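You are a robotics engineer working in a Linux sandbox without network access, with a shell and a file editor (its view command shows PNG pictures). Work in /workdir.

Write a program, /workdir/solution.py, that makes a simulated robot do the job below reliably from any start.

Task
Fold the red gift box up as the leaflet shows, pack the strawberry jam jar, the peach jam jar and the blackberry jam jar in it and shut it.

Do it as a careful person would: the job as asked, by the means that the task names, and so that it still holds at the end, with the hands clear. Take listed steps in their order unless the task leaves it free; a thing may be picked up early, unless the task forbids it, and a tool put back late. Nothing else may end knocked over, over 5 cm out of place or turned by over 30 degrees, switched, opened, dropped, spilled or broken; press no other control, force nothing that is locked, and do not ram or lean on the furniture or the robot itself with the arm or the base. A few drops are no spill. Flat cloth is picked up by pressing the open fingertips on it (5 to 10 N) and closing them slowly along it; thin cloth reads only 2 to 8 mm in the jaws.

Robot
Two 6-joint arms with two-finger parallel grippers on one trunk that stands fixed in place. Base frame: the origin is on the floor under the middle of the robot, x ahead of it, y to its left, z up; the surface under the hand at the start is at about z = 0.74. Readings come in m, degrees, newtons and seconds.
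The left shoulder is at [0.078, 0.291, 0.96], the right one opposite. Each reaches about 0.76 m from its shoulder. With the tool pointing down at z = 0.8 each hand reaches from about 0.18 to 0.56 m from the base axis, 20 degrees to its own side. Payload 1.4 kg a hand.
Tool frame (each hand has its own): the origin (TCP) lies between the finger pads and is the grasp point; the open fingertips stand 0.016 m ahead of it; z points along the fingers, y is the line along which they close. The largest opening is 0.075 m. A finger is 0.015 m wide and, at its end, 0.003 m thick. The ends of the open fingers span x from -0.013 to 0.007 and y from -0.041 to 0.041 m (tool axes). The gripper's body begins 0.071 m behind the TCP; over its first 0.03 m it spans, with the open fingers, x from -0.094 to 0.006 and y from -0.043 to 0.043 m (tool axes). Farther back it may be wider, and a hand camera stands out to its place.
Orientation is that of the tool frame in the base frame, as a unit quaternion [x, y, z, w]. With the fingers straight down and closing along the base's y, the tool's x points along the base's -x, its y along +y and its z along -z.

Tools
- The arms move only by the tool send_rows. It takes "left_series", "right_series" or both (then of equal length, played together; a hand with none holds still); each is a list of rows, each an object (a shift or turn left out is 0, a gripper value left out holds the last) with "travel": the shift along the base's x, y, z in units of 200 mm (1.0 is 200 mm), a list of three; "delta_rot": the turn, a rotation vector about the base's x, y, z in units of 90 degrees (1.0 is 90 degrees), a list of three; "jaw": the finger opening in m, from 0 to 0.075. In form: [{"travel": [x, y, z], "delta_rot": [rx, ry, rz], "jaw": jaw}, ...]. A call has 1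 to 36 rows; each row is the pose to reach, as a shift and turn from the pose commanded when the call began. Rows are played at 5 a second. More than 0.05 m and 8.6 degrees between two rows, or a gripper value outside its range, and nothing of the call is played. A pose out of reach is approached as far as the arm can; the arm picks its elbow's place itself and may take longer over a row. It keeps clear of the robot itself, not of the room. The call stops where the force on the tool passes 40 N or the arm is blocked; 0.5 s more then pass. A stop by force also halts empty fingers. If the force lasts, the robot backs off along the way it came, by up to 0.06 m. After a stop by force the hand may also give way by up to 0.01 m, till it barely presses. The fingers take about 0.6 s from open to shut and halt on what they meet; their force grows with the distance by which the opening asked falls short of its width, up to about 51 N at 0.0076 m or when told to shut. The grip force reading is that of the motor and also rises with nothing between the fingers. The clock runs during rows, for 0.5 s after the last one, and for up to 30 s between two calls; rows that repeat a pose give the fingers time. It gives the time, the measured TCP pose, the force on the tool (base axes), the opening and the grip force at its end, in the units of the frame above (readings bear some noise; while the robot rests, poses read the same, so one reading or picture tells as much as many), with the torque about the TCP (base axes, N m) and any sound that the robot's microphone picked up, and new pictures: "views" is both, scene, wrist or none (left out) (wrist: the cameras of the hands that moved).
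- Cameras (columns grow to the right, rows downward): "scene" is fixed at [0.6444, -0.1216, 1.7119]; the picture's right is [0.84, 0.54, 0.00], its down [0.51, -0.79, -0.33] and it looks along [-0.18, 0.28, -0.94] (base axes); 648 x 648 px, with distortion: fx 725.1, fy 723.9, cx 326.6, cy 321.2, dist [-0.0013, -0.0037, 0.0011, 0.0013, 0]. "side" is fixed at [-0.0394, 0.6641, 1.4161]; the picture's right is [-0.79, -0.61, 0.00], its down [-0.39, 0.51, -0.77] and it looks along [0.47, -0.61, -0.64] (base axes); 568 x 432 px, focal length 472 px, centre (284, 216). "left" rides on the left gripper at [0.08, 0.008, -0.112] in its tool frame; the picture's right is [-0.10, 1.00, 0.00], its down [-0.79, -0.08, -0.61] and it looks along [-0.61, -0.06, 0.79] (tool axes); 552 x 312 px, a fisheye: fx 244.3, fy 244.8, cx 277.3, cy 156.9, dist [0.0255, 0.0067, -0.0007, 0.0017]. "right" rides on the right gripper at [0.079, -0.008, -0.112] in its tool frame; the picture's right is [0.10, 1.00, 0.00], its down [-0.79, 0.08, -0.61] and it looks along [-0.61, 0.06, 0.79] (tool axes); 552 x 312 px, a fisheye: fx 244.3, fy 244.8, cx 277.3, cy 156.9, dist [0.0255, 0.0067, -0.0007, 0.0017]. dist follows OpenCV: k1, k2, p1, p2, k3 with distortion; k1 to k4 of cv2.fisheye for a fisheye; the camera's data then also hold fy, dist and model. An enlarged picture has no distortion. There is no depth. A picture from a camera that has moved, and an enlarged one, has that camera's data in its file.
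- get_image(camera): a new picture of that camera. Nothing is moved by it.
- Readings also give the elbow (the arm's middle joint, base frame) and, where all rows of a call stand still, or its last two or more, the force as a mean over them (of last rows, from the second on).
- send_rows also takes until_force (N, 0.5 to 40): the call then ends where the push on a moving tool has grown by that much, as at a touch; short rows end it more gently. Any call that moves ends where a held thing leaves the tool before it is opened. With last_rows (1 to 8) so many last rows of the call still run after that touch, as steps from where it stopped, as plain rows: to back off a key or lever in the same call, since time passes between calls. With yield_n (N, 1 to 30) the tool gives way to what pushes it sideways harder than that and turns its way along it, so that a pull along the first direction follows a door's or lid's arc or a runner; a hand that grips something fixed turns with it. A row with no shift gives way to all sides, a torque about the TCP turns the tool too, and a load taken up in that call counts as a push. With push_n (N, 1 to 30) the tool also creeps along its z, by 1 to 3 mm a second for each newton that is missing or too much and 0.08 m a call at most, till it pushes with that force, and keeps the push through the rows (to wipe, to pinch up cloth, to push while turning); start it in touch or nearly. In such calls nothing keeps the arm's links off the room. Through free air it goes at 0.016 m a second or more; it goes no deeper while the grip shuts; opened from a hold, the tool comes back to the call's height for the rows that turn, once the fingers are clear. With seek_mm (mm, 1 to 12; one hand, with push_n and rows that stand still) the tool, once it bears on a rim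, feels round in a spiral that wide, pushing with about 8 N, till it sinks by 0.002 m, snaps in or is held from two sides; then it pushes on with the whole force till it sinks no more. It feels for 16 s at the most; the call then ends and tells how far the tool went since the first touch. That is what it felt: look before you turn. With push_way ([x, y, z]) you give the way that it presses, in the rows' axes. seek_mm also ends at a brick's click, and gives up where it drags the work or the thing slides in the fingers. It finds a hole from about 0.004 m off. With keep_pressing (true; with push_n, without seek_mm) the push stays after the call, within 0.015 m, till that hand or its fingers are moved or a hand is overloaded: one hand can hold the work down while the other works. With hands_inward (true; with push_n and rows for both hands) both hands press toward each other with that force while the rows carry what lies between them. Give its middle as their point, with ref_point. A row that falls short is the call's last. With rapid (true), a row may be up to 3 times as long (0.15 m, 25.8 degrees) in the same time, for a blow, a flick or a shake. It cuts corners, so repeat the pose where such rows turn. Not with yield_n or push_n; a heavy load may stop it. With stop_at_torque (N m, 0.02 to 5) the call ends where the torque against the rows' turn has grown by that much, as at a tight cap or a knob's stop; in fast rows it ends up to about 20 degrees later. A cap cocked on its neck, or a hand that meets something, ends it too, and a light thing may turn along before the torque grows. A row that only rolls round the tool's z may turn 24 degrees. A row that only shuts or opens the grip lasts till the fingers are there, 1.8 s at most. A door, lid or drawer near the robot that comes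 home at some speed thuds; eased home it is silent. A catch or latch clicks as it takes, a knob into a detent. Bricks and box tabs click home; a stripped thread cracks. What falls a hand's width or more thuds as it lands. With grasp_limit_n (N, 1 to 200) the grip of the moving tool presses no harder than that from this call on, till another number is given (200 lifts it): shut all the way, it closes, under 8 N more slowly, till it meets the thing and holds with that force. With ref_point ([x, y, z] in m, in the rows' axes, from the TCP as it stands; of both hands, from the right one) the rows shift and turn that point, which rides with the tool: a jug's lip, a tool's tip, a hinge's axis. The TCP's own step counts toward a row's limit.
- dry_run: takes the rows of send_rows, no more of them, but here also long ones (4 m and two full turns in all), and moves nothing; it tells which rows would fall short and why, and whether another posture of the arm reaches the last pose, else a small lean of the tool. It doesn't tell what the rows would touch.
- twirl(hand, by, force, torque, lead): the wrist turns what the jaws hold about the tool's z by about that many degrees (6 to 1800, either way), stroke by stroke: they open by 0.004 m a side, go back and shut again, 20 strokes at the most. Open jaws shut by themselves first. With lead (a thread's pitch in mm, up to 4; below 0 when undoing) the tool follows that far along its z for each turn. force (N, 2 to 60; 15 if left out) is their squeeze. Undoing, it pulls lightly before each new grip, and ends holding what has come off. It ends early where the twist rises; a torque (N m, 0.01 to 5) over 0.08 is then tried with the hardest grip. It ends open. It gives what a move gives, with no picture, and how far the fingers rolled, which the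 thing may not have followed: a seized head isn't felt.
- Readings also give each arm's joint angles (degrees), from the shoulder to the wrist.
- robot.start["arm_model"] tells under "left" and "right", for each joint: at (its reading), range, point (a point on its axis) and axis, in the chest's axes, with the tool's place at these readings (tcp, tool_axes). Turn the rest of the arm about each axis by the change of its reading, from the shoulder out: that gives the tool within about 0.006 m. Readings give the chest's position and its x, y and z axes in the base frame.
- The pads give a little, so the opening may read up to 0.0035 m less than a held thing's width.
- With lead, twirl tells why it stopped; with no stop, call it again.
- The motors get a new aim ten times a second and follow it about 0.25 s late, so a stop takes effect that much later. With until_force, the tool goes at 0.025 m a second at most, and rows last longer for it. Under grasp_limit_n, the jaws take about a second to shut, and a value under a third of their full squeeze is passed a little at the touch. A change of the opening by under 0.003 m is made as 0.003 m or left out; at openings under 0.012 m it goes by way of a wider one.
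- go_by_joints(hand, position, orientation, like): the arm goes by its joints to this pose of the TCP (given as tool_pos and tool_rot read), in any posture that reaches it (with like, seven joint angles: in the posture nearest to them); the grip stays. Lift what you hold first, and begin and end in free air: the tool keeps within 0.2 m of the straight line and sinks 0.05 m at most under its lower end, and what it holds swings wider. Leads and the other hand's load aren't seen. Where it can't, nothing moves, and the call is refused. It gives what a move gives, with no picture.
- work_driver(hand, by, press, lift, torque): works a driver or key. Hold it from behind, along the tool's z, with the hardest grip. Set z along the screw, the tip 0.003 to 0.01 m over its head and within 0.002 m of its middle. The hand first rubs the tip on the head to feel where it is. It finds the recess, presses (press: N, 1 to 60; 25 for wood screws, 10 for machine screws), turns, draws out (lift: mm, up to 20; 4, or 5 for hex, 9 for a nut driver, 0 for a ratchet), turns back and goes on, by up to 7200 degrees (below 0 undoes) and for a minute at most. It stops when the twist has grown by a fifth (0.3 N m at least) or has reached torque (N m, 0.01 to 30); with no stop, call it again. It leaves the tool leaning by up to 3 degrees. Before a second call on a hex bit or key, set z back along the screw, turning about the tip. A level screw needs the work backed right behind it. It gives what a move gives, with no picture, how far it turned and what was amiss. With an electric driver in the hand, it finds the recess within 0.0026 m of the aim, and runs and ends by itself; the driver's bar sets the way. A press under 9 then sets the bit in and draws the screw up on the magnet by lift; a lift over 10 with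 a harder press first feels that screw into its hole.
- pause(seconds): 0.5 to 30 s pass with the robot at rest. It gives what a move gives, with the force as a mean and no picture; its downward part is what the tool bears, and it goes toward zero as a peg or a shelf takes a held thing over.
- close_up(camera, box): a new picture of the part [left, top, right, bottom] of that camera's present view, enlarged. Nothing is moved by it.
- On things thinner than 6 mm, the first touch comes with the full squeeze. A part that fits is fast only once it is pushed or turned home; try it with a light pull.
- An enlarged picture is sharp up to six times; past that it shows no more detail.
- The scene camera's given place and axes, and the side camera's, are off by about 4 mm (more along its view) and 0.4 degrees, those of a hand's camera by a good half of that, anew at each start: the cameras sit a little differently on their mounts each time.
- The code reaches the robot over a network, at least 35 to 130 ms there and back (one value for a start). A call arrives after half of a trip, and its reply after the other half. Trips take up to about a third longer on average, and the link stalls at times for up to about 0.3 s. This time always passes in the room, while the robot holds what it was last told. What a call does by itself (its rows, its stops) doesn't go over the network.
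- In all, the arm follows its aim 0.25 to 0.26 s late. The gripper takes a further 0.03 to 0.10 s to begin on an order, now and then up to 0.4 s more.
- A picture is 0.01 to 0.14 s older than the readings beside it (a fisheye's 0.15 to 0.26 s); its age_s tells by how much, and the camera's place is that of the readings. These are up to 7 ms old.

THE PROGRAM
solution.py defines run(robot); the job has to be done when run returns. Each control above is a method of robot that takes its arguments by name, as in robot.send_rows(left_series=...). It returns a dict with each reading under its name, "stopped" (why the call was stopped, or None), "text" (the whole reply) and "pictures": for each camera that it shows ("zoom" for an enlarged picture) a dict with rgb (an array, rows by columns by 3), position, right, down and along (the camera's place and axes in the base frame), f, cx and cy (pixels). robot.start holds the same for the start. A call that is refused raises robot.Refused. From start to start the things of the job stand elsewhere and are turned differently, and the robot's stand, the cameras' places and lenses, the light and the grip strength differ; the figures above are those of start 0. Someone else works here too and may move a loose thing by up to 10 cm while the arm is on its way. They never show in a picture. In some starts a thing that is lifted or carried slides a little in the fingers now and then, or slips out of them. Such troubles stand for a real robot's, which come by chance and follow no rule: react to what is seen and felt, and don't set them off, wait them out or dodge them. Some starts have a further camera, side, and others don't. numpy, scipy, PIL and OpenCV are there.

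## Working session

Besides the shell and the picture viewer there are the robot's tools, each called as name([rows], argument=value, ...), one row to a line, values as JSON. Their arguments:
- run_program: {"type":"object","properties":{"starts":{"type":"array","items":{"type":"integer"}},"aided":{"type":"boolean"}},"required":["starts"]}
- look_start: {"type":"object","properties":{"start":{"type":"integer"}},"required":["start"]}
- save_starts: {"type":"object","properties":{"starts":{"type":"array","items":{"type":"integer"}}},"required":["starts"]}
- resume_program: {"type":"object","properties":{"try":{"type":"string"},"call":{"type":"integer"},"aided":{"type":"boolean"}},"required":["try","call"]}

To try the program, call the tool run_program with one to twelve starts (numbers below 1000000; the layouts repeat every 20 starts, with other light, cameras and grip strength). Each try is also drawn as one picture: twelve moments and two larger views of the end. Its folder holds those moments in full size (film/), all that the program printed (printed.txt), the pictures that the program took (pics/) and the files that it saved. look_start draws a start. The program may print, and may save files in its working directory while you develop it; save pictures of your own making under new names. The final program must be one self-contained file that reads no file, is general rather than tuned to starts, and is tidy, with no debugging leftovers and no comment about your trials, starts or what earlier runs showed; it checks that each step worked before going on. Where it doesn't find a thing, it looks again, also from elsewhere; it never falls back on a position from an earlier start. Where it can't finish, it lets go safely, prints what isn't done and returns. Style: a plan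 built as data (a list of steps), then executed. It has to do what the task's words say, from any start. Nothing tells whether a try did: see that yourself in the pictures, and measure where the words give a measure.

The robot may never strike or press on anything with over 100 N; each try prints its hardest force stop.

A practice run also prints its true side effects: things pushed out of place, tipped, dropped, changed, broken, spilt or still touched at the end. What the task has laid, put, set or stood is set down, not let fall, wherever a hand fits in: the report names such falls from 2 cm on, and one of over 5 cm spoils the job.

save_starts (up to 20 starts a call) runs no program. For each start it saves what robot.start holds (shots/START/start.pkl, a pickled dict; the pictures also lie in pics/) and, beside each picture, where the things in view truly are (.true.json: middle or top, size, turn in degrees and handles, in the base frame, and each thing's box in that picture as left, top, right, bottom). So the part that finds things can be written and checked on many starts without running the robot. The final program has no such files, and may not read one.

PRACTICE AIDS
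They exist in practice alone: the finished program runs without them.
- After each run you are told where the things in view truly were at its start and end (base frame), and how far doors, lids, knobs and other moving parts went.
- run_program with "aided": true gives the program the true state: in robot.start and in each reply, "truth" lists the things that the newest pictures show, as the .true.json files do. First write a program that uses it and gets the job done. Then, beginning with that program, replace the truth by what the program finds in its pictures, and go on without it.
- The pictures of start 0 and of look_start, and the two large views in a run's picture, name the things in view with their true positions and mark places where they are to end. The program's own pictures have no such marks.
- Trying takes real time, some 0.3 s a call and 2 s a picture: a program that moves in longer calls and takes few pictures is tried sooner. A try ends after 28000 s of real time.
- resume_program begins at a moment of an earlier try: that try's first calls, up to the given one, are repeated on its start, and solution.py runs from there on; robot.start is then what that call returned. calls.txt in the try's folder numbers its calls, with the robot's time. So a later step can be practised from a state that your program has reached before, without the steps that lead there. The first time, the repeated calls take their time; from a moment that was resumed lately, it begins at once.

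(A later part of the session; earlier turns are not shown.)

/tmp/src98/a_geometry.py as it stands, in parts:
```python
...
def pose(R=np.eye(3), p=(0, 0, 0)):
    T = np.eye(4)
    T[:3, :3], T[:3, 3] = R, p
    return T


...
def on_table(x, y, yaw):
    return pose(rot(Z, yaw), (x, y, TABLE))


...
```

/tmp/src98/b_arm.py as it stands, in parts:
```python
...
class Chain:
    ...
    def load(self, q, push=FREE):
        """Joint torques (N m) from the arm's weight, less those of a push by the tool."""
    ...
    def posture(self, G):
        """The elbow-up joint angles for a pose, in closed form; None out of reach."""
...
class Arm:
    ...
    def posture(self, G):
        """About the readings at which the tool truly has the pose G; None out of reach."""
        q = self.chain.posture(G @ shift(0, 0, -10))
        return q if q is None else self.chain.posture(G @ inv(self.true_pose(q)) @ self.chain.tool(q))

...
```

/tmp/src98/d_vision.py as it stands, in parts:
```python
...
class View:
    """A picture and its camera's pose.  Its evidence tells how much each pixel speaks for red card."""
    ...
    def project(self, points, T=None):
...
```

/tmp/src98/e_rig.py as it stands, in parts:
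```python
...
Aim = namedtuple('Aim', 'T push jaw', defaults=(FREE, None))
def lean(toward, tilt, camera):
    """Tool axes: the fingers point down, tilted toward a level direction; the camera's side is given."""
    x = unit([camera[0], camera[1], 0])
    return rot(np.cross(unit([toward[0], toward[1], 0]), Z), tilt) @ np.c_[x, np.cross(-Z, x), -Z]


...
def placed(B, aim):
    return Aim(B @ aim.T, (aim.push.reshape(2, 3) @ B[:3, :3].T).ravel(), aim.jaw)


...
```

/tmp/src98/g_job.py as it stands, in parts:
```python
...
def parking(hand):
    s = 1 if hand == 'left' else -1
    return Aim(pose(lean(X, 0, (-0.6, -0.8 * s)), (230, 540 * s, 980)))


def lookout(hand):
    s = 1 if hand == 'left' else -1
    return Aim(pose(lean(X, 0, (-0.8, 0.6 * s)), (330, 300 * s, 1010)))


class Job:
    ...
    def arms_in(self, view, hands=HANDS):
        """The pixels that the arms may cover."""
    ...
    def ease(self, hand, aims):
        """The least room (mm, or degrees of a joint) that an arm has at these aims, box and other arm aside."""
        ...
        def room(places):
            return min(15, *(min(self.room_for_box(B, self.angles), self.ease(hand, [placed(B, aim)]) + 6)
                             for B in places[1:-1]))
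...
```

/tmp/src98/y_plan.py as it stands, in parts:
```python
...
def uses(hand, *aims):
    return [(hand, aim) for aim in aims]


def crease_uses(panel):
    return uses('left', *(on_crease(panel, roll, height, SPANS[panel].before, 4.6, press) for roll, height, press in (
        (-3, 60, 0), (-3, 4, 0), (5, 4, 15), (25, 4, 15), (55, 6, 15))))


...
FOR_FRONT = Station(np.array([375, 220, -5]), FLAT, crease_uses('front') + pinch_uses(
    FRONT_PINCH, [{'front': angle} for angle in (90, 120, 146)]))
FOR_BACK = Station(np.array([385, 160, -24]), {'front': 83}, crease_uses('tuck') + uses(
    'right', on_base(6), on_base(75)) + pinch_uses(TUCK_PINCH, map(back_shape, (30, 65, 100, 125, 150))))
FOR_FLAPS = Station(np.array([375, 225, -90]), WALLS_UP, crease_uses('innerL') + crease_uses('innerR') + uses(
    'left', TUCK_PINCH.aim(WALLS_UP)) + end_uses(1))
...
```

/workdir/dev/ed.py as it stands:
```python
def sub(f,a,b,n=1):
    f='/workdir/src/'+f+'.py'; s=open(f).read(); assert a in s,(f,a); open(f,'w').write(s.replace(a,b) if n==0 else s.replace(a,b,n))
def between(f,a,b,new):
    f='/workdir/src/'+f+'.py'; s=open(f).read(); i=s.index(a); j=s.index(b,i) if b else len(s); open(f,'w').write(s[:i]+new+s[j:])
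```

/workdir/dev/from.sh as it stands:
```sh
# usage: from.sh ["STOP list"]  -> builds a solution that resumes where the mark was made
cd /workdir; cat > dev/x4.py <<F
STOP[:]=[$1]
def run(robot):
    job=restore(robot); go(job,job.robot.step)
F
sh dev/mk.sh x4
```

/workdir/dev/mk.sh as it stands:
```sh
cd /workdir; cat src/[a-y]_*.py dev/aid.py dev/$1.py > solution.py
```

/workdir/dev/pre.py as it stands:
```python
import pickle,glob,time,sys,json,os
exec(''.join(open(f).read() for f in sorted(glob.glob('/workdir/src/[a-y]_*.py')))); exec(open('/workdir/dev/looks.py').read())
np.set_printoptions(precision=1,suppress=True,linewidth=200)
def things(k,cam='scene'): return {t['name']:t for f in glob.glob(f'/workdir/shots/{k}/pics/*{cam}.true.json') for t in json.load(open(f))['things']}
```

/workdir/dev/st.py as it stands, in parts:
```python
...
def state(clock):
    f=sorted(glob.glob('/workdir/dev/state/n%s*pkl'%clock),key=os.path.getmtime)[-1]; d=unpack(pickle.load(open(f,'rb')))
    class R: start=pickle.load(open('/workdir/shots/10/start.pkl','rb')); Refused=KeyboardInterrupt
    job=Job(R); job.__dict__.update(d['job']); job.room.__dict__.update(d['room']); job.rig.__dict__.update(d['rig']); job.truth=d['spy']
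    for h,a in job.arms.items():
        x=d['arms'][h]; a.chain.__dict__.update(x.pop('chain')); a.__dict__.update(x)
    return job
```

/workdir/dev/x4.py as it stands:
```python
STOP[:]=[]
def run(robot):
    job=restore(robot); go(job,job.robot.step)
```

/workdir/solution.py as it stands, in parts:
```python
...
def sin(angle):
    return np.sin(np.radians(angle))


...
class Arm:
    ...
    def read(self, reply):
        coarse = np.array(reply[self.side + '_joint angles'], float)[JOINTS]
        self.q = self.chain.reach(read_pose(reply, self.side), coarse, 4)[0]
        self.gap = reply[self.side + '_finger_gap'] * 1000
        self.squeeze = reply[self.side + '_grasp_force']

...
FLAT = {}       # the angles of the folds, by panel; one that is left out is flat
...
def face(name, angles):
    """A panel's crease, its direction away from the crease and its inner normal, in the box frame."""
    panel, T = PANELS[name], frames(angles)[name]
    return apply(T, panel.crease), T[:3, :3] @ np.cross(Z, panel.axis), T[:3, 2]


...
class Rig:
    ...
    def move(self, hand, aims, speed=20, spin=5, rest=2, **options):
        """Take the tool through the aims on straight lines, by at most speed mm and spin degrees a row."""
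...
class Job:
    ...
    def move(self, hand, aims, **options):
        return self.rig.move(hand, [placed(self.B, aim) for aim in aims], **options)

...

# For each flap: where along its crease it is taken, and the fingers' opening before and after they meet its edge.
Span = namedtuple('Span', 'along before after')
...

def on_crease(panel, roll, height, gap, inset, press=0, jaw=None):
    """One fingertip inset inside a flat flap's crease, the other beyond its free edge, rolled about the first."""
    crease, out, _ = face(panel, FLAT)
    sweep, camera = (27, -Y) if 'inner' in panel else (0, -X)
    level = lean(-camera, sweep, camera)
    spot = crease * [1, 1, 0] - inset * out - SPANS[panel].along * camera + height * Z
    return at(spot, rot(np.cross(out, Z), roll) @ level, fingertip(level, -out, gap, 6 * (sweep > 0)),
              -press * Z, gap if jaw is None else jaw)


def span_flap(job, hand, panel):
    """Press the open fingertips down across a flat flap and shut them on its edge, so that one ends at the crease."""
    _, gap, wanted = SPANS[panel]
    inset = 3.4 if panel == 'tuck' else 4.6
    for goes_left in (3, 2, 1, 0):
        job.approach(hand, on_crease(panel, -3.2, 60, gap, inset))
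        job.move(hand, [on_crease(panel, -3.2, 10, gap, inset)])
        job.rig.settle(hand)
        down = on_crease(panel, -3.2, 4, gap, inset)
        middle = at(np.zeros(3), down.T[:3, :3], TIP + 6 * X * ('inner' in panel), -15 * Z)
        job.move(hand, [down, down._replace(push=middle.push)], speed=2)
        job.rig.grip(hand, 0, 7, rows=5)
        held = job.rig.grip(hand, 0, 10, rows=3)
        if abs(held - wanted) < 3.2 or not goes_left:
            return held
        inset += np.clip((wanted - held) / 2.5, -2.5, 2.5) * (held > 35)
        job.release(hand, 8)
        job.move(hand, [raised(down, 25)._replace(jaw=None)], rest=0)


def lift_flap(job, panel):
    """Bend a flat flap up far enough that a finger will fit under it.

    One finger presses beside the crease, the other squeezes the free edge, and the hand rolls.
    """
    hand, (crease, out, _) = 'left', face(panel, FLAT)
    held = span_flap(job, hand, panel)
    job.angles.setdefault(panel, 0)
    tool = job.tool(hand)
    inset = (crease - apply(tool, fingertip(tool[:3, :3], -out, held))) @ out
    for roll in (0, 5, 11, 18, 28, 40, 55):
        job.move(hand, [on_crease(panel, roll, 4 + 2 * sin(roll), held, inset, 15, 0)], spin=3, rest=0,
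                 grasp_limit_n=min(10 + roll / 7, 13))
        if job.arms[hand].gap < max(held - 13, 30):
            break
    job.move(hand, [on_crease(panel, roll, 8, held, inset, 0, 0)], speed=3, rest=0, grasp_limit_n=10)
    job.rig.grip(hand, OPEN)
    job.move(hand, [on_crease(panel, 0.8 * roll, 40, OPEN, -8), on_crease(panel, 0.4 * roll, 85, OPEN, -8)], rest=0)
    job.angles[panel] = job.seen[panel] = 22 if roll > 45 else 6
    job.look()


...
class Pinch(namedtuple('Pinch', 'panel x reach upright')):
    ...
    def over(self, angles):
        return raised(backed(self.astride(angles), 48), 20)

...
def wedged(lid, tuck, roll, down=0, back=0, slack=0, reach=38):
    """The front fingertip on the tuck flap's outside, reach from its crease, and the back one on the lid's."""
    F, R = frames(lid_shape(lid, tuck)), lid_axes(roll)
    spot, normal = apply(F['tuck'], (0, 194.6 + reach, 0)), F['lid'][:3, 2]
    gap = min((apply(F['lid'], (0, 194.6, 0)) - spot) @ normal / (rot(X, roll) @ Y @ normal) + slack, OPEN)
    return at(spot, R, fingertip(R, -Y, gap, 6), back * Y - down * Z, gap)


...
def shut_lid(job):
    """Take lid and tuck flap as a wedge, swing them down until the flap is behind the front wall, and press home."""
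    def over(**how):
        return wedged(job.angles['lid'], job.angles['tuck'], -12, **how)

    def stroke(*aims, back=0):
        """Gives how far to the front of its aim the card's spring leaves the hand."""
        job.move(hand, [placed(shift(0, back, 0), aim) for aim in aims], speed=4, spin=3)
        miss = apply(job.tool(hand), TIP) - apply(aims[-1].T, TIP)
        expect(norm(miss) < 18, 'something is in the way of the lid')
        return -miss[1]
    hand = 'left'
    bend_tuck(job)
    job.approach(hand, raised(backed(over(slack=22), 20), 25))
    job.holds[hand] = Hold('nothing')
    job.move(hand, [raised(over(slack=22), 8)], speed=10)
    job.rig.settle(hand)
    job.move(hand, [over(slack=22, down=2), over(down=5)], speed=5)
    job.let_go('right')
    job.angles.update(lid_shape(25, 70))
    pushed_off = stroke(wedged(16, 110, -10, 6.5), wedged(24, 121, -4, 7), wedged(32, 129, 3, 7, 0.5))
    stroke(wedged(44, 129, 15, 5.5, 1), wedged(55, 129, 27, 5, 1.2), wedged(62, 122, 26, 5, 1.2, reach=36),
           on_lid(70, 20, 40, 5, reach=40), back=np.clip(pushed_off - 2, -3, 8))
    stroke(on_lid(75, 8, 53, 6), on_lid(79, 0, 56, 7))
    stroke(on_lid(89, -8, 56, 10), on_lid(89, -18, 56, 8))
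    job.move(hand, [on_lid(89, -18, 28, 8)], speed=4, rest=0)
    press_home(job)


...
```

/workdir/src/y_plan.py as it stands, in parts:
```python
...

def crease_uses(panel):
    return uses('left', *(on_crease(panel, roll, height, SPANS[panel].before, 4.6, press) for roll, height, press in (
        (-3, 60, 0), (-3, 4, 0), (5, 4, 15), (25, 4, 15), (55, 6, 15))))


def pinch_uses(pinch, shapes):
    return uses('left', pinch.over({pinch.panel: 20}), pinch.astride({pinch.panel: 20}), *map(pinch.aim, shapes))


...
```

```bash
cd /workdir; cat src/d_vision.py
```

```text
# ---------------------------------------------------------------- pictures

def hues(rgb):
    """How much redder than green, and how much greener than blue."""
    r, g, b = np.moveaxis(rgb, -1, 0)
    return (r - g) / (r + g + 10), (g - b) / (g + b + 10)


def is_red(rgb):
    warm, yellow = hues(rgb)
    return (warm > 0.27) & (yellow < 0.72 * warm) & (rgb[..., 0] > 22)


def is_buff(rgb):
    """The colour of the table, and of the card's cut edges."""
    warm, yellow = hues(rgb)
    return (warm < 0.22) & (yellow > 0.06) & (rgb[..., 1] > 30)


def widened(mask, pixels):
    return cv2.dilate(mask.astype('u1'), np.ones((2 * pixels + 1, 2 * pixels + 1))) > 0


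def sample(image, pixels):
    pixels = np.asarray(pixels, 'f4')
    return cv2.remap(image.astype('f4'), pixels[..., 0], pixels[..., 1], cv2.INTER_LINEAR)


class View:
    """A picture and its camera's pose.  Its evidence tells how much each pixel speaks for red card."""

    def __init__(self, picture, T=None):
        self.picture, self.is_on_hand = picture, picture.get('model') == 'fisheye'
        self.T = camera_pose(picture) if T is None else T
        self.rgb = cv2.GaussianBlur(picture['rgb'].astype('f4'), (0, 0), 0.8)
        red = is_red(self.rgb).astype('f4')
        thin = cv2.morphologyEx(red, cv2.MORPH_CLOSE, np.ones((7, 7) if self.is_on_hand else (9, 9))) > red
        self.evidence = np.where(thin, -1.5, red - is_buff(self.rgb))
        self.size = np.array(self.evidence.shape[::-1])
        self.hidden = np.zeros(self.evidence.shape, 'u1')

    def project(self, points, T=None):
        p, T = self.picture, self.T if T is None else T
        d = (np.reshape(points, (-1, 3)) - T[:3, 3]) @ T[:3, :3]
        k = p.get('dist')
        if self.is_on_hand:
            r = np.hypot(d[:, 0], d[:, 1]) + 1e-9
            t = np.arctan2(r, d[:, 2])
            xy = d[:, :2] * (t * np.polyval([*k[3::-1], 1], np.minimum(t * t, 2.5)) / r)[:, None]
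        else:
            xy = d[:, :2] / np.maximum(d[:, 2:], 1)
            if k is not None:
                x, y = xy.T
                r2 = np.minimum(x * x + y * y, 2)
                g = 1 + r2 * (k[0] + r2 * k[1])
                xy = np.c_[x * g + 2 * k[2] * x * y + k[3] * (r2 + 2 * x * x),
                           y * g + k[2] * (r2 + 2 * y * y) + 2 * k[3] * x * y]
        return (xy * [p['f'], p.get('fy', p['f'])] + [p['cx'], p['cy']]).reshape(*np.shape(points)[:-1], 2)

    def hide(self, points):
        """Note that something with these corners is in the way."""
        if len(points):
            cv2.fillConvexPoly(self.hidden, cv2.convexHull(self.project(points).astype('i4')), 1)
            self.evidence[(self.hidden > 0) & (self.evidence < 0)] = 0

    def doubt(self, mask):
        """Within the mask, take for the table only what plainly has its colour."""
        plain = (hues(self.rgb)[1] > 0.115) & (self.rgb[..., 1] > 60)
        self.evidence[mask & (self.evidence == -1) & ~plain] = 0

    def from_above(self, image, xs, ys, z):
        """The image as a map of the level plane at z; index it by [x, y]."""
        gx, gy = np.meshgrid(xs, ys, indexing='ij')
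        return sample(image, self.project(np.stack([gx, gy, np.full(gx.shape, z)], -1)))

    def rims(self, placed):
        """The rims on the card's near and far faces, which way round they run, and where its thickness shows."""
        T = np.array(list(placed.values()))[OWNER]
        ends, normal = RIM @ T[:, :3, :3].swapaxes(1, 2) + T[:, None, :3, 3], T[:, :3, 2]
        sight = self.T[:3, 3] - ends[:, 0]
        side = np.sign((sight * normal).sum(1))
        up = (normal * side[:, None] * CARD / 2)[:, None]
        return ends + up, ends - up, side, ((sight * np.cross(ends[:, 1] - ends[:, 0], normal)).sum(1) > 0) & ~PRINTED

    def draw(self, placed):
        """What the camera would see: 1 + a panel's number where that is red, the negative where it is pale."""
        near, far, side, shows = self.rims(placed)
        quads = np.clip(self.project(np.hstack([near, far[:, ::-1]])) * 8, -2e4, 2e4).round().astype('i4')
        distance = np.bincount(OWNER, norm(near[:, 0] - self.T[:3, 3], axis=1)) / np.bincount(OWNER)
        distance[0] = np.inf
        labels = np.zeros(self.evidence.shape, 'i2')
        for k in np.argsort(-distance).tolist():
            own = OWNER == k
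            cv2.fillPoly(labels, quads[own & shows & ~CUT], k + 1, shift=3)
            cv2.fillPoly(labels, quads[own & shows & CUT], -k - 1, shift=3)
            cv2.fillPoly(labels, quads[None, own & ~PRINTED, 0], k + 1, shift=3)
            if (own & PRINTED & (side < 0)).any():
                cv2.fillPoly(labels, quads[None, PRINTED, 0], -k - 1, shift=3)
        return labels

    def likeness(self, placed):
        return self.evidence[self.draw(placed) > 0].sum()

    def borders(self, placed):
        """Where red should end in the picture: the panels, the pieces of rim, and the normals out of the red."""
        labels, (near, far, side, shows) = self.draw(placed), self.rims(placed)
        which = np.r_[np.flatnonzero(CUT | ~shows), np.flatnonzero(shows)]
        ends = np.vstack([near[CUT | ~shows], far[shows]])
        way = side[which] * np.r_[np.ones((CUT | ~shows).sum()), np.where(CUT[shows], -1, 1)]
        pixels = self.project(ends)
        along = pixels[:, 1] - pixels[:, 0]
        normals = unit(along)[:, ::-1] * [-1, 1] * way[:, None]
        across = (pixels.mean(1)[:, None] + normals[:, None] * np.array([-3, -1.2, 1.5, 2.5])[:, None]).round()
        seen = labels[tuple(np.clip(across, 0, self.size - 1).astype(int).T[::-1])].T
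        good = ((seen[:, :2] > 0).all(1) & (seen[:, 2:] <= 0).all(1) & (abs(seen[:, 1:3]).T == OWNER[which] + 1).any(0)
                & (abs(across - self.size / 2) < self.size / 2 - 2).all((1, 2)) & (norm(along, axis=1) > 2))
        return OWNER[which[good]], ends[good], normals[good]

    def find_borders(self, ends, normals, reach, T=None):
        """Look along the normals for where red card ends; tells also where it is found, and where it should be."""
        steps, rows = np.arange(-reach - 3, reach + 3.01, 0.5), np.arange(len(ends))
        pixels = self.project(ends, T)
        colours = np.mean([sample(self.rgb, (pixels[:, 0] * t + pixels[:, 1] * (1 - t))[:, None]
                                  + normals[:, None] * steps[:, None]) for t in (0.1, 0.3, 0.5, 0.7, 0.9)], axis=0)
        redness, red, buff = colours[..., 0] - colours[..., 1], is_red(colours), is_buff(colours)
        drop = (redness[:, 5:-7] - redness[:, 7:-5]) / (abs(redness[:, :-12]) + 8)
        score = np.where(red[:, 1:-11] & (buff[:, 10:-2] | buff[:, 12:]), drop * (1 - 0.3 * abs(steps[6:-6]) / reach), 0)
        best = np.clip(score.argmax(1), 1, score.shape[1] - 2)
        before, peak, after = (drop[rows, best + k] for k in (-1, 0, 1))
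        nudge = 0.25 * (before - after) / np.minimum(before - 2 * peak + after, -1e-6)
        clear = ~sample(self.hidden, pixels).any(1)
        found = clear & (score[rows, best] > 0.08) & (abs(nudge) < 0.8)
        beside = pixels.mean(1)[:, None] + normals[:, None] * [[-2.5], [2.5]]
        in_sight = clear & (sample(self.evidence != 0, beside) > 0.5).all(1)
        return self.project(ends.mean(1), T) + normals * (steps[6 + best] + nudge)[:, None], found, in_sight


def colour_gains(picture):
    """What to multiply a camera's colours by, so that the table shows in its plain colour."""
    view, xs, ys = View(picture), np.arange(250, 600, 5.0), np.arange(-250, 480, 5.0)
    colours = view.from_above(view.rgb, xs, ys, TABLE).reshape(-1, 3)
    colours = colours[is_buff(colours)]
    table = np.median(colours[colours[:, 1] > np.percentile(colours[:, 1], 30)], axis=0)
    return np.array([1.14, 1, 0.74]) * table[1] / table


def locate_camera(view, B, reaches, spread):
    """The camera's true pose, from the outline of the flat blank at B; also how many edge points agree."""
    x, (_, ends, normals) = np.zeros(6), view.borders(frames(FLAT, B))
    for reach in reaches:
        if len(ends) < 30:
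            return view.T, 0
        seen, found, _ = view.find_borders(ends, normals, reach, view.T @ twist(x))
        if found.sum() < 30:
            return view.T, 0

        def misses(x):
            return ((view.project(ends.mean(1), view.T @ twist(x)) - seen) * normals).sum(1)[found]
        x, miss, _ = solve_robustly(misses, x, reach / 5, spread)
    return view.T @ twist(x), int((abs(miss) < 0.6).sum())


def search_box(view, angles, around=None):
    """The rough place (x, y, yaw) of the box with these folds, anywhere on the table or around a place."""
    cell, size = 5, 321
    centre = np.array([400.0, 150.0]) if around is None else around[:2]
    xs, ys = (c + cell * (np.arange(size) - size // 2) for c in centre)
    evidence = view.from_above(view.evidence, xs, ys, TABLE)
    reach = 70 if around is None else 28
    best = (-np.inf, None)
    for yaw in np.arange(-180, 180, 4.0) if around is None else around[2] + np.arange(-48, 49, 4.0):
        shape = view.from_above(view.draw(frames(angles, on_table(*centre, yaw))) > 0, xs[90:-90], ys[90:-90], TABLE)
        score = cv2.matchTemplate(evidence, shape, cv2.TM_CCORR)[90 - reach:91 + reach, 90 - reach:91 + reach]
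        cells = np.unravel_index(score.argmax(), score.shape)
        if score.max() > best[0]:
            best = (score.max(), np.r_[centre + cell * (np.array(cells) - reach), yaw])
    return best[1]


class Fit:
    """The box's place and folds, fitted to pictures.

    doubts gives each fold's spread; former gives what a fold was before it was worked on, as it may still be so.
    """

    def __init__(self, views, place, angles, doubts, former):
        self.views, self.names = views, list(angles)
        self.mean = self.x = np.r_[place, list(angles.values())]
        self.spread = np.r_[12, 12, 6, [doubts[name] for name in angles]]
        one = np.eye(len(self.x))
        for k in (0, 1, 2, 0, 1):
            self.scan(one[k] * self.spread, [0.15, 0.3, 0.5, 0.75, 1, 1.4])
        self.refine(6, 4)
        undone = np.r_[0, 0, 0, [former.get(name, angle) - angle for name, angle in angles.items()]]
        for root in ('front', 'back', 'outerL', 'outerR'):
            self.scan(undone * [False, False, False, *(root in lineage(name) for name in angles)],
                      np.linspace(0.2, 1, 5), both_ways=False)
        for k in np.flatnonzero(self.spread[3:] > 5) + 3:
            self.scan(one[k] * (self.mean + undone - self.x) * (undone != 0), np.linspace(0.1, 1, 10), both_ways=False)
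            self.scan(one[k] * self.spread, [0.3, 0.6, 0.9, 1.3, 1.8])
        self.refine(6, 4, 3)

    def shape(self, x):
        return dict(zip(self.names, x[3:])), on_table(*x[:3])

    def scan(self, way, amounts, both_ways=True):
        """Try changes of the unknowns along a way, and keep the one at which the red areas match best."""
        def worth(x):
            return (sum(view.likeness(frames(*self.shape(x))) for view in self.views)
                    - 90 * np.log1p(((x - self.mean) / self.spread) ** 2).sum())
        if way.any():
            self.x = max(self.x + np.outer([0, *amounts, *(-a for a in amounts if both_ways)], way), key=worth)

    def refine(self, *reaches):
        """Least squares on the borders of the red; notes the share of them that are found, and what stays in doubt.

        The last three unknowns are a small shift of a hand's camera.
        """
        hangs_on = np.array([[name in lineage(panel) for name in self.names] for panel in PANELS])
        count, spread = len(self.x), np.r_[self.spread, 1, 1, 1]
        for reach in reaches:
            start, (angles, B) = np.r_[self.x, 0, 0, 0], self.shape(self.x)
            placed, rows, in_sight = frames(angles, B), [np.zeros((0, count + 5))], 0
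            for view in self.views:
                panels, ends, normals = view.borders(placed)
                if not len(ends):
                    continue
                slack = reach * (1.7 if view.is_on_hand else 1)
                seen, found, visible = view.find_borders(ends, normals, np.round(slack))
                points = ends.mean(1)
                motions = [X + 0 * points, Y + 0 * points, np.cross(Z, points - B[:3, 3]) * np.radians(1)]
                for k, name in enumerate(self.names):
                    T, panel = placed[name], PANELS[name]
                    swing = np.cross(T[:3, :3] @ panel.axis, points - apply(T, panel.crease))
                    motions.append(swing * np.radians(1) * hangs_on[panels, k, None])
                motions += [axis * view.is_on_hand + 0 * points for axis in (X, Y, Z)]
                u = view.project(points)
                slopes = ((view.project(points + np.array(motions) / 10) - u) * normals).sum(2).T * 10
                rows.append(np.c_[((u - seen) * normals).sum(1), np.full(len(u), slack / 4), slopes][found])
                in_sight += (visible | found).sum()
            miss, scale, slopes = np.split(np.vstack(rows), [1, 2], axis=1)
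            mean = np.r_[np.where(abs(self.x - self.mean) < 2 * self.spread, self.mean, self.x), 0, 0, 0]
            x, miss, doubts = solve_robustly(lambda x: miss[:, 0] + slopes @ (x - start), start, scale[:, 0], spread, mean)
            self.x = x[:count]
        self.angles, self.B = self.shape(self.x)
        self.share, self.doubts = len(miss) / max(in_sight, 25), dict(zip(self.names, doubts[3:]))


JAR_WIDTH, JAR_HEIGHT = 42.0, 35.0
LID_HUES = {'strawberry': (-12, 39), 'peach': (41, 88), 'blackberry': (-120, -15)}


def find_lid(view, name, around, reach):
    """The middle of a jar's dotted lid, at the height of the point around and within reach of it; or None."""
    xs, ys = (c + np.arange(-reach - 26, reach + 27.0) for c in around[:2])
    rgb = view.from_above(view.picture['rgb'], xs, ys, around[2])
    light = cv2.GaussianBlur(np.log(rgb[..., 1:].sum(2) + 20), (0, 0), 1.1)
    xx, yy, xy = (cv2.Sobel(light, -1, *order) / 4 for order in ((2, 0), (0, 2), (1, 1)))
    dots = -(xx + yy) / 2 - 1.5 * np.hypot((xx - yy) / 2, xy) > 0.010
    dotted = cv2.dilate(dots.astype('f4'), cv2.getStructuringElement(cv2.MORPH_ELLIPSE, (5, 5)))
    warm, yellow = hues(cv2.GaussianBlur(rgb, (0, 0), 3))
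    hued = (np.digitize(np.degrees(np.arctan2(yellow, warm)), LID_HUES[name]) == 1) & (np.hypot(warm, yellow) > 0.05)
    radius = np.hypot(*np.mgrid[-26:27, -26:27])
    disc, ring = radius < 20, abs(radius - 24) < 2.5
    kernel = disc / disc.sum() - 0.3 * ring / ring.sum()
    score = cv2.matchTemplate(dotted * hued, kernel.astype('f4'), cv2.TM_CCORR)
    if score.max() < 0.5:
        return None
    middle = around + np.r_[np.unravel_index(score.argmax(), score.shape), reach] - reach
    away = unit((middle - view.T[:3, 3]) * [1, 1, 0])
    ways = np.array([rot(Z, angle) @ away for angle in range(-110, 111, 5)])
    trials = middle + np.array(list(product(np.arange(-3, 3.1, 0.5), np.arange(-3, 3.1, 0.5), [0])))
    inside, outside = (sample(view.rgb, view.project(trials[:, None] + r * ways)) for r in (19.8, 22.2))
    return trials[norm((inside - outside).mean(1), axis=1).argmax()]
```

```bash
cd /workdir; cat > /tmp/e1.py <<'E'
exec(open('/workdir/dev/ed.py').read())
sub('i_walls','''    for roll in (0, 5, 11, 18, 28, 40, 55):
        job.move(hand, [on_crease(panel, roll, 4 + 2 * sin(roll), held, inset, 15, 0)], spin=3, rest=0,
                 grasp_limit_n=min(10 + roll / 7, 13))
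''','''    for roll in (-2, 0, 5, 11, 18, 28, 40, 55):
        job.move(hand, [on_crease(panel, roll, 4 + 2 * sin(roll), held, inset, span.press, 0)], spin=3, rest=0,
                 grasp_limit_n=span.squeeze if roll >= 0 else 10)
''')
sub('i_walls','''    hand, (crease, out, _) = 'left', face(panel, FLAT)
    held''','''    hand, span, (crease, out, _) = 'left', SPANS[panel], face(panel, FLAT)
    held''')
between('i_walls','# For each flap: where','def on_crease','''# For each flap: where along its crease it is taken, the fingers' opening before and after they meet its edge,
# how far inside the crease one of them comes down, and the forces (N) that bend it.
Span = namedtuple('Span', 'along before after inset press squeeze')
SPANS = {'front': Span(-25, 68, 54.5, 4.6, 18, 13), 'tuck': Span(8, 62, 49.5, 3.4, 23, 15),
         'innerL': Span(-5, 72, 57.5, 4.6, 15, 11), 'innerR': Span(-5, 72, 57.5, 4.6, 15, 11)}


''')
sub('i_walls','''    _, gap, wanted = SPANS[panel]
    inset = 3.4 if panel == 'tuck' else 4.6
''','''    gap, wanted, inset = SPANS[panel][1:4]
''')
sub('k_pack','''[over(slack=22, down=2), over(down=5)]''','''[over(slack=22, down=2), over(down=6.5, back=1.2)]''')
sub('k_pack','''wedged(16, 110, -10, 6.5), wedged(24, 121, -4, 7), wedged(32, 129, 3, 7, 0.5))''','''wedged(16, 110, -10, 8, 1.6), wedged(24, 121, -4, 8, 1.6), wedged(32, 129, 3, 8, 1.6))''')
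sub('k_pack','''wedged(44, 129, 15, 5.5, 1), wedged(55, 129, 27, 5, 1.2)''','''wedged(44, 129, 15, 6, 1.5), wedged(55, 129, 27, 5, 1.3)''')
E
python3 /tmp/e1.py; sh dev/from.sh "'fold the back'"; python3 -c "import ast;ast.parse(open('solution.py').read())"; grep -n "^140\|^ *140" runs/098_start235/calls.txt | cut -c1-150
```

```text
140:140 259.4 s pause
```

resume_program(try="098_start235", call=140, aided=true)

```text
start 235: the program ran to its end; ended at 298 s after 25 calls; force stops 0; side effects: none; picture: runs/099_start235/film.png
truly, at the start (base frame, m): red gift box middle [0.316, 0.221, 0.741], turned -97.0 degrees; strawberry jam jar middle [0.285, -0.108, 0.761], turned -100.0 degrees; red gift box inside top [0.32, 0.22, 0.743], turned -97.0 degrees; peach jam jar middle [0.359, -0.12, 0.761], turned -100.0 degrees; blackberry jam jar middle [0.433, -0.133, 0.761], turned -100.0 degrees; tasting jar tray middle [0.359, -0.12, 0.746], turned -100.0 degrees; red gift box right inner wall middle [0.294, 0.038, 0.741], turned to -0.0 degrees (shut 90.0, open 0.0); red gift box right outer wall middle [0.302, 0.102, 0.741], turned to -0.0 degrees (shut 90.0, open 0.0); red gift box right front ear middle [0.23, 0.123, 0.741], turned to -0.0 degrees (shut 90.0, open 0.0); red gift box right wall top middle [0.298, 0.07, 0.741], turned to -0.0 degrees (shut 90.0, open 0.0); red gift box front wall middle [0.241, 0.23, 0.741], turned to 0.0 degrees (shut 90.0, open 0.0); red gift box right back ear middle [0.377, 0.106, 0.741], turned to 0.0 degrees (shut 90.0, open 0.0); red gift box back wall middle [0.391, 0.212, 0.741], turned to -0.0 degrees (shut 90.0, open 0.0); red gift box right lid wing middle [0.452, 0.104, 0.741], turned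 to 0.0 degrees (shut 90.0, open 0.0); red gift box lid middle [0.464, 0.204, 0.741], turned to -0.0 degrees (shut 90.0, open 0.0); red gift box left front ear middle [0.254, 0.336, 0.741], turned to -0.0 degrees (shut 90.0, open 0.0)
truly, at the end (base frame, m): red gift box middle [0.4, 0.163, 0.742], turned -24.0 degrees; strawberry jam jar middle [0.285, -0.108, 0.761], turned -100.0 degrees; red gift box inside top [0.402, 0.167, 0.743], turned -24.0 degrees; peach jam jar middle [0.359, -0.12, 0.761], turned -100.0 degrees; blackberry jam jar middle [0.433, -0.133, 0.761], turned -100.0 degrees; red gift box tuck flap middle [0.49, 0.361, 0.753], turned to 27.8 degrees (shut 90.0, open 0.0); red gift box lid middle [0.462, 0.299, 0.742], turned to -0.0 degrees (shut 90.0, open 0.0); red gift box right lid wing middle [0.553, 0.258, 0.742], turned to 0.2 degrees (shut 90.0, open 0.0); red gift box left lid wing middle [0.37, 0.341, 0.742], turned to 0.4 degrees (shut 90.0, open 0.0); red gift box back wall middle [0.431, 0.232, 0.742], turned to 0.0 degrees (shut 90.0, open 0.0); red gift box right back ear middle [0.528, 0.186, 0.742], turned to 0.4 degrees (shut 90.0, open 0.0); red gift box left back ear middle [0.333, 0.275, 0.742], turned to 0.3 degrees (shut 90.0, open 0.0); gift box leaflet middle [0.747, 0.233, 0.873], turned -69.0 degrees; red gift box right outer wall middle [0.509, 0.114, 0.742], turned to 0.0 degrees (shut 90.0, open 0.0); red gift box left outer wall middle [0.291, 0.213, 0.742], turned to 0.2 degrees (shut 90.0, open 0.0); red gift box right wall top middle [0.539, 0.1, 0.742], turned to -0.0 degrees (shut 90.0, open 0.0)
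truly, parts that move: red gift box right inner wall turns from 90 (shut) to 0 (open) degrees: -0 at the start, -0 to -0 on the way, -0 at the end; red gift box right outer wall turns from 90 (shut) to 0 (open) degrees: -0 at the start, -0 to 0.4 on the way, 0 at the end; red gift box right front ear turns from 90 (shut) to 0 (open) degrees: -0 at the start, -37.5 to 0.1 on the way, -20.2 at the end; red gift box right wall top turns from 90 (shut) to 0 (open) degrees: -0 at the start, -0 to -0 on the way, -0 at the end; red gift box front wall turns from 90 (shut) to 0 (open) degrees: 0 at the start, -0.1 to 152.1 on the way, 77.9 at the end; red gift box right back ear turns from 90 (shut) to 0 (open) degrees: 0 at the start, 0 to 0.4 on the way, 0.4 at the end; red gift box back wall turns from 90 (shut) to 0 (open) degrees: -0 at the start, -0 to 0.3 on the way, 0 at the end; red gift box right lid wing turns from 90 (shut) to 0 (open) degrees: 0 at the start, 0 to 0.2 on the way, 0.2 at the end
```

```bash
cd /workdir; cut -c1-140 runs/099_start235/log.txt
```

```text
## 2 lift the tuck flap off the table [387. 159. -24.]
141 263s approach/travel l(9,222,58) e(-2,1,-1) g61.8
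144 265s lift_flap/span_flap l(9,224,8) e(-1,2,-0) g61.8
145 266s span_flap/settle l(9,224,7) e(-1,0,-1) g61.8
146 269s lift_flap/span_flap l(8,223,3) e(-3,1,1) g61.4
147 276s lift_flap/span_flap l(9,220,3) e(-2,1,1) g52.2 S9 box -0,4,1,1,0
148 277s lift_flap/span_flap l(9,220,3) e(-2,1,1) g52.2 S10 box -0,4,1,1,0
149 278s action/lift_flap l(8,219,3) e(-3,-0,0) g52.0 S9 box -0,4,1,1,0
150 279s action/lift_flap l(8,219,4) e(-3,-1,0) g51.8 S16 tuck=2 box -0,4,1,1,0
151 280s action/lift_flap l(8,219,6) e(-3,-0,-0) g51.5 S15 tuck=8 box -0,4,1,1,0
152 282s action/lift_flap l(9,219,9) e(-2,-0,-0) g51.4 S14 tuck=14 box -0,4,1,1,0
153 283s action/lift_flap l(8,217,12) e(-2,-1,-0) g51.0 S12 tuck=21 box 1,4,1,1,0
154 285s action/lift_flap l(9,217,17) e(-2,1,-0) g48.3 S16 tuck=30 box -0,4,1,1,0
155 286s action/lift_flap l(9,214,22) e(-2,1,-1) g48.3 S16 tuck=42 box -0,4,1,1,0
156 288s action/lift_flap l(10,209,28) e(-1,0,1) g47.4 S11 tuck=58 box -0,4,1,1,0
   !! {'stopped': 'stopped in row 10 (left hand): the held thing left the tool; the commanded pose is now the measured one', 'stopped in row
158 292s action/lift_flap l(8,208,27) e(-3,-1,-2) g8.8 S0 tuck=28 box -0,4,1,1,0
158 292s action/lift_flap l(8,208,27) e(-3,-1,-2) g8.8 S0 box -0,4,1,1,0
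159 294s action/lift_flap l(9,211,38) e(-1,2,9) g75.0 box 0,3,1,1,0
160 296s action/lift_flap l(17,240,103) e(6,5,4) g75.0 box 0,3,1,1,0
MARK  163 298.2
```

```bash
cd /workdir; cat > /tmp/e2.py <<'E'
exec(open('/workdir/dev/ed.py').read())
sub('i_walls',"Span(-25, 68, 54.5, 4.6, 18, 13)","Span(-25, 68, 54.5, 4.6, 22, 15)")
sub('i_walls',"'innerL': Span(-5, 72, 57.5, 4.6, 15, 11), 'innerR': Span(-5, 72, 57.5, 4.6, 15, 11)}","'innerL': Span(-5, 72, 57.5, 4.6, 16, 12), 'innerR': Span(-5, 72, 57.5, 4.6, 16, 12)}")
between('y_plan','def crease_uses','def pinch_uses','''def crease_uses(panel):
    span = SPANS[panel]
    return uses('left', *(on_crease(panel, roll, height, span.before, span.inset, span.press * (roll > 0))
                          for roll, height in ((-3, 60), (-3, 4), (5, 4), (25, 4), (55, 6))))


''')
E
python3 /tmp/e2.py; cat dev/st.py; cat > /tmp/t1.py <<'E'
exec(open('/workdir/dev/st.py').read())
job=state('998.7_'); job.room.jars={}
for panel,st in (('front',FOR_FRONT),('tuck',FOR_BACK),('innerL',FOR_FLAPS),('innerR',FOR_FLAPS)):
    B=on_table(*st.place); s=SPANS[panel]
    for press in (15,s.press):
        print(panel,press,[round(job.ease('left',[placed(B,on_crease(panel,roll,4,s.after,s.inset,press))])) for roll in (0,5,18,28,40,55)])
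E
python3 /tmp/t1.py
```

```text
# offline: job=state(clock) restores a marked state
exec(open('/workdir/dev/pre.py').read())
_src=open('/workdir/dev/aid.py').read(); exec(_src[_src.index('def pack('):_src.index('def mark(')])
def state(clock):
    f=sorted(glob.glob('/workdir/dev/state/n%s*pkl'%clock),key=os.path.getmtime)[-1]; d=unpack(pickle.load(open(f,'rb')))
    class R: start=pickle.load(open('/workdir/shots/10/start.pkl','rb')); Refused=KeyboardInterrupt
    job=Job(R); job.__dict__.update(d['job']); job.room.__dict__.update(d['room']); job.rig.__dict__.update(d['rig']); job.truth=d['spy']
    for h,a in job.arms.items():
        x=d['arms'][h]; a.chain.__dict__.update(x.pop('chain')); a.__dict__.update(x)
    return job
front 15 [52, 54, 58, 60, 48, 34]
front 22 [52, 54, 58, 60, 48, 34]
tuck 15 [35, 39, 48, 54, 49, 33]
tuck 23 [35, 39, 48, 54, 49, 33]
innerL 15 [26, 23, 21, 22, 28, 33]
innerL 16 [23, 21, 18, 20, 26, 33]
innerR 15 [25, 27, 25, 23, 23, 25]
innerR 16 [25, 27, 24, 23, 23, 25]
```

```bash
cd /workdir; ls runs/098_start226/pics | head -50; cat runs/098_start226/log.txt | cut -c1-150 | head -30; cat dev/pre.py
```

```text
000_left.json
000_left.png
000_right.json
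000_right.png
000_scene.json
000_scene.png
000_side.json
000_side.png
001_scene.json
001_scene.png
003_scene.json
003_scene.png
004_zoom.json
004_zoom.png
005_zoom.json
005_zoom.png
006_scene.json
006_scene.png
009_left.json
009_left.png
012_scene.json
012_scene.png
015_right.json
015_right.png
018_scene.json
018_scene.png
019_scene.json
019_scene.png
020_zoom.json
020_zoom.png
021_zoom.json
021_zoom.png
022_scene.json
022_scene.png
024_scene.json
024_scene.png
025_zoom.json
025_zoom.png
026_zoom.json
026_zoom.png
027_scene.json
027_scene.png
030_left.json
030_left.png
033_scene.json
033_scene.png
036_right.json
036_right.png
039_scene.json
039_scene.png
## 0 find the blank and the jars False
2 4s action/survey
   LID strawberry 550 radial None
7 11s views_all_round/travel l(-146,41,253) e(-0,-3,-1) g74.9
   LID strawberry 550 fisheye None
9 17s views_all_round/travel l(-367,178,225) e(0,1,0) g74.9
   LID strawberry 550 radial None
11 22s views_all_round/travel r(207,-439,253) e(-3,2,-1) g74.9
   LID strawberry 550 fisheye None
13 28s views_all_round/travel r(272,-693,225) e(1,-0,0) g74.9
   LID strawberry 550 radial None
TROUBLE the strawberry jam jar is not in sight survey/look_for_jar
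UNFINISHED {}
## 0 find the blank and the jars [422. 180. -36.]
19 31s action/survey l(-368,177,222) e(0,0,-1) g74.9 r(271,-694,223) e(2,-0,-0) g74.9
   LID strawberry 550 radial None
24 37s views_all_round/travel l(-145,41,253) e(0,-2,-1) g74.9
   LID strawberry 550 fisheye None
26 43s views_all_round/travel l(-369,177,224) e(-1,-0,0) g74.9
   LID strawberry 550 radial None
28 48s views_all_round/travel r(208,-439,253) e(-2,2,-1) g74.9
   LID strawberry 550 fisheye None
30 54s views_all_round/travel r(272,-693,225) e(1,-0,0) g74.9
   LID strawberry 550 radial None
TROUBLE the strawberry jam jar is not in sight survey/look_for_jar
UNFINISHED {}
## 0 find the blank and the jars [422. 180. -36.]
36 56s action/survey l(-368,176,221) e(-0,-1,-2) g74.9 r(271,-694,223) e(1,-0,-0) g74.9
   LID strawberry 550 radial None
41 63s views_all_round/travel l(-146,41,253) e(-0,-3,-1) g74.9
import pickle,glob,time,sys,json,os
exec(''.join(open(f).read() for f in sorted(glob.glob('/workdir/src/[a-y]_*.py')))); exec(open('/workdir/dev/looks.py').read())
np.set_printoptions(precision=1,suppress=True,linewidth=200)
def things(k,cam='scene'): return {t['name']:t for f in glob.glob(f'/workdir/shots/{k}/pics/*{cam}.true.json') for t in json.load(open(f))['things']}
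```

```bash
cd /workdir; cat dev/looks.py | head -30; python3 - <<'E'
import cv2,numpy as np
d='/workdir/runs/098_start226/pics/'
ims=[cv2.imread(d+n+'.png') for n in ('000_scene','003_scene')]
r=cv2.imread(d+'015_right.png'); r0=cv2.imread(d+'000_right.png')
col=np.zeros((648,552,3),'u1'); col[:312]=r; col[330:642]=r0
cv2.imwrite('/tmp/a.png',np.hstack(ims+[col]))
E
cat runs/098_start226/pics/000_scene.json | cut -c1-600
```

```text
# saved looks: load(), outline(), sheet()
import glob,os,pickle
def load(f):
    d=pickle.load(open(f,'rb')); d['V']=[View({**p,'rgb':cv2.imdecode(p['rgb'],1)},T) for p,T in d['views']]; d['name']=f.split('runs/')[-1].replace('_start','s').replace('/look',':')[:-4]; return d
def outline(view,B,ang,img=None,color=(0,255,0),names=None):
    img=view.picture['rgb'].copy() if img is None else img
    for n,T in frames(ang,B).items():
        if names is None or n in names: cv2.polylines(img,[np.clip(view.project(apply(T,polyline([*PANELS[n].outline,PANELS[n].outline[0]],8)))*8,-2e4,2e4).astype('i4')],False,color,1,cv2.LINE_AA,3)
    return img
def ev(view): return np.stack([(view.evidence>0)*255,(view.evidence<0)*200,(view.evidence==0)*120],-1).astype('u1')
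def sheet(imgs,file,h=330,cols=4):
    imgs=[cv2.resize(i,(int(i.shape[1]*h/i.shape[0]),h),interpolation=cv2.INTER_AREA) for i in imgs]; rows=[np.hstack(imgs[k:k+cols]) for k in range(0,len(imgs),cols)]; w=max(r.shape[1] for r in rows)
    cv2.imwrite(file,np.vstack([np.pad(r,((0,0),(0,w-r.shape[1]),(0,0))) for r in rows])[...,::-1])
def pic(f):
    j=json.load(open(f+'.json')); j['rgb']=cv2.imread(f+'.png')[...,::-1].copy(); return j
def marks(view,F,reach=2):
    img=view.picture['rgb'].copy(); panels,ends,normals=view.borders(frames(F.angles,F.B))
    if len(ends):
        seen,found,vis=view.find_borders(ends,normals,round(reach*(1.7 if view.picture.get('model')=='fisheye' else 1))); u=view.project(ends.mean(1)); m=abs(((u-seen)*normals).sum(1))
        for p,f,v,x in zip(u,found,vis,m): cv2.circle(img,tuple(int(c) for c in p.round()),2,(0,255,0) if f and x<1 else (255,255,0) if f else (0,0,255) if v else (255,255,255),-1)
    return img
{"position": [-0.5309, -0.9595, 2.0112], "right": [0.7284, -0.6852, 0.0], "down": [-0.4249, -0.4517, -0.7845], "along": [0.5375, 0.5714, -0.6202], "f": 865.8, "cx": 326.6, "cy": 321.2, "fy": 864.4, "dist": [-0.0013, -0.0037, 0.0011, 0.0013, 0], "model": "radial", "age_s": 0.043}
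```

View /tmp/a.png

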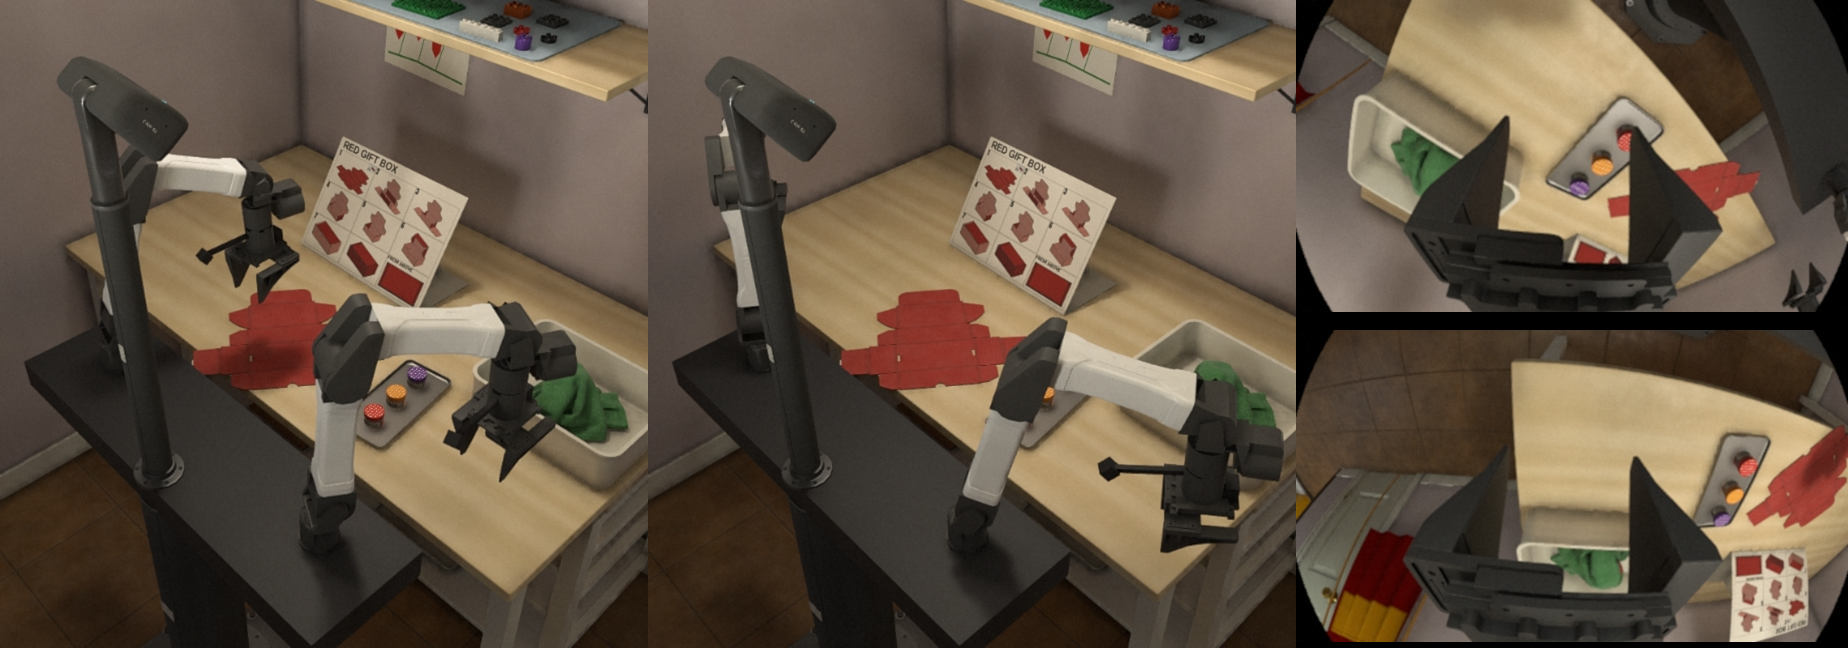

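```bash
cd /workdir; cat > /tmp/t2.py <<'E'
exec(open('/workdir/dev/st.py').read())
job=state('998.7_')
J=np.array([np.array(t['centre'])*1e3 for k in range(20) for n,t in things(k).items() if 'jam jar' in n])
print(J.min(0),J.max(0))
cams={}
for f in sorted(glob.glob('/workdir/runs/09[358]_*/pics/000_scene.json'))+sorted(glob.glob('/workdir/shots/*/pics/*scene.json')):
    cams[f]=json.load(open(f))['position']
P=np.array(list(cams.values())); print(len(P)); 
arm=job.arms['right']; job.arms['left'].q=job.arms['left'].posture(parking('left').T)
cands={'park':parking('right'),'look1':lookout('right')}
for x,y,z in ((350,-60,1010),(330,0,1000),(400,-100,960),(450,-200,1010),(280,60,1010),(230,-400,1050)): cands[str((x,y,z))]=Aim(pose(lean(X,0,(-0.8,-0.6 if y<-150 else -0.2)),(x,y,z)))
qs={n:arm.posture(a.T) for n,a in cands.items()}
G=np.array(list(product(np.arange(J[:,0].min()-20,J[:,0].max()+20,20),np.arange(J[:,1].min()-20,J[:,1].max()+20,20),[778])))
for f in cams:
    v=View(pic(f[:-5])); px=v.project(G).round().astype(int); ins=((px>0)&(px<v.size-1)).all(1); px=px[ins]; hid={}
    for n,q in qs.items():
        if q is None: continue
        arm.q=q; hid[n]=job.arms_in(v,['right'])[px[:,1],px[:,0]]
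    if hid['park'].mean()>0.05: print(f.split('/')[3][-8:],np.round(cams[f],1),*['%s %.0f/%.0f'%(n,100*h.mean(),100*(h&hid['park']&hid['look1']).mean()) for n,h in hid.items()])
print({n:q is not None and round(job.ease('right',[cands[n]])) for n,q in qs.items()})
E
python3 /tmp/t2.py
```

```text
[ 226. -264.  761.] [612. -69. 761.]
96
start226 [-0.5 -1.   2. ] park 85/44 look1 45/44 (350, -60, 1010) 22/20 (330, 0, 1000) 18/16 (400, -100, 960) 26/24 (230, -400, 1050) 66/37
{'park': 12, 'look1': 6, '(350, -60, 1010)': -5, '(330, 0, 1000)': -9, '(400, -100, 960)': 5, '(450, -200, 1010)': False, '(280, 60, 1010)': False, '(230, -400, 1050)': -3}
```

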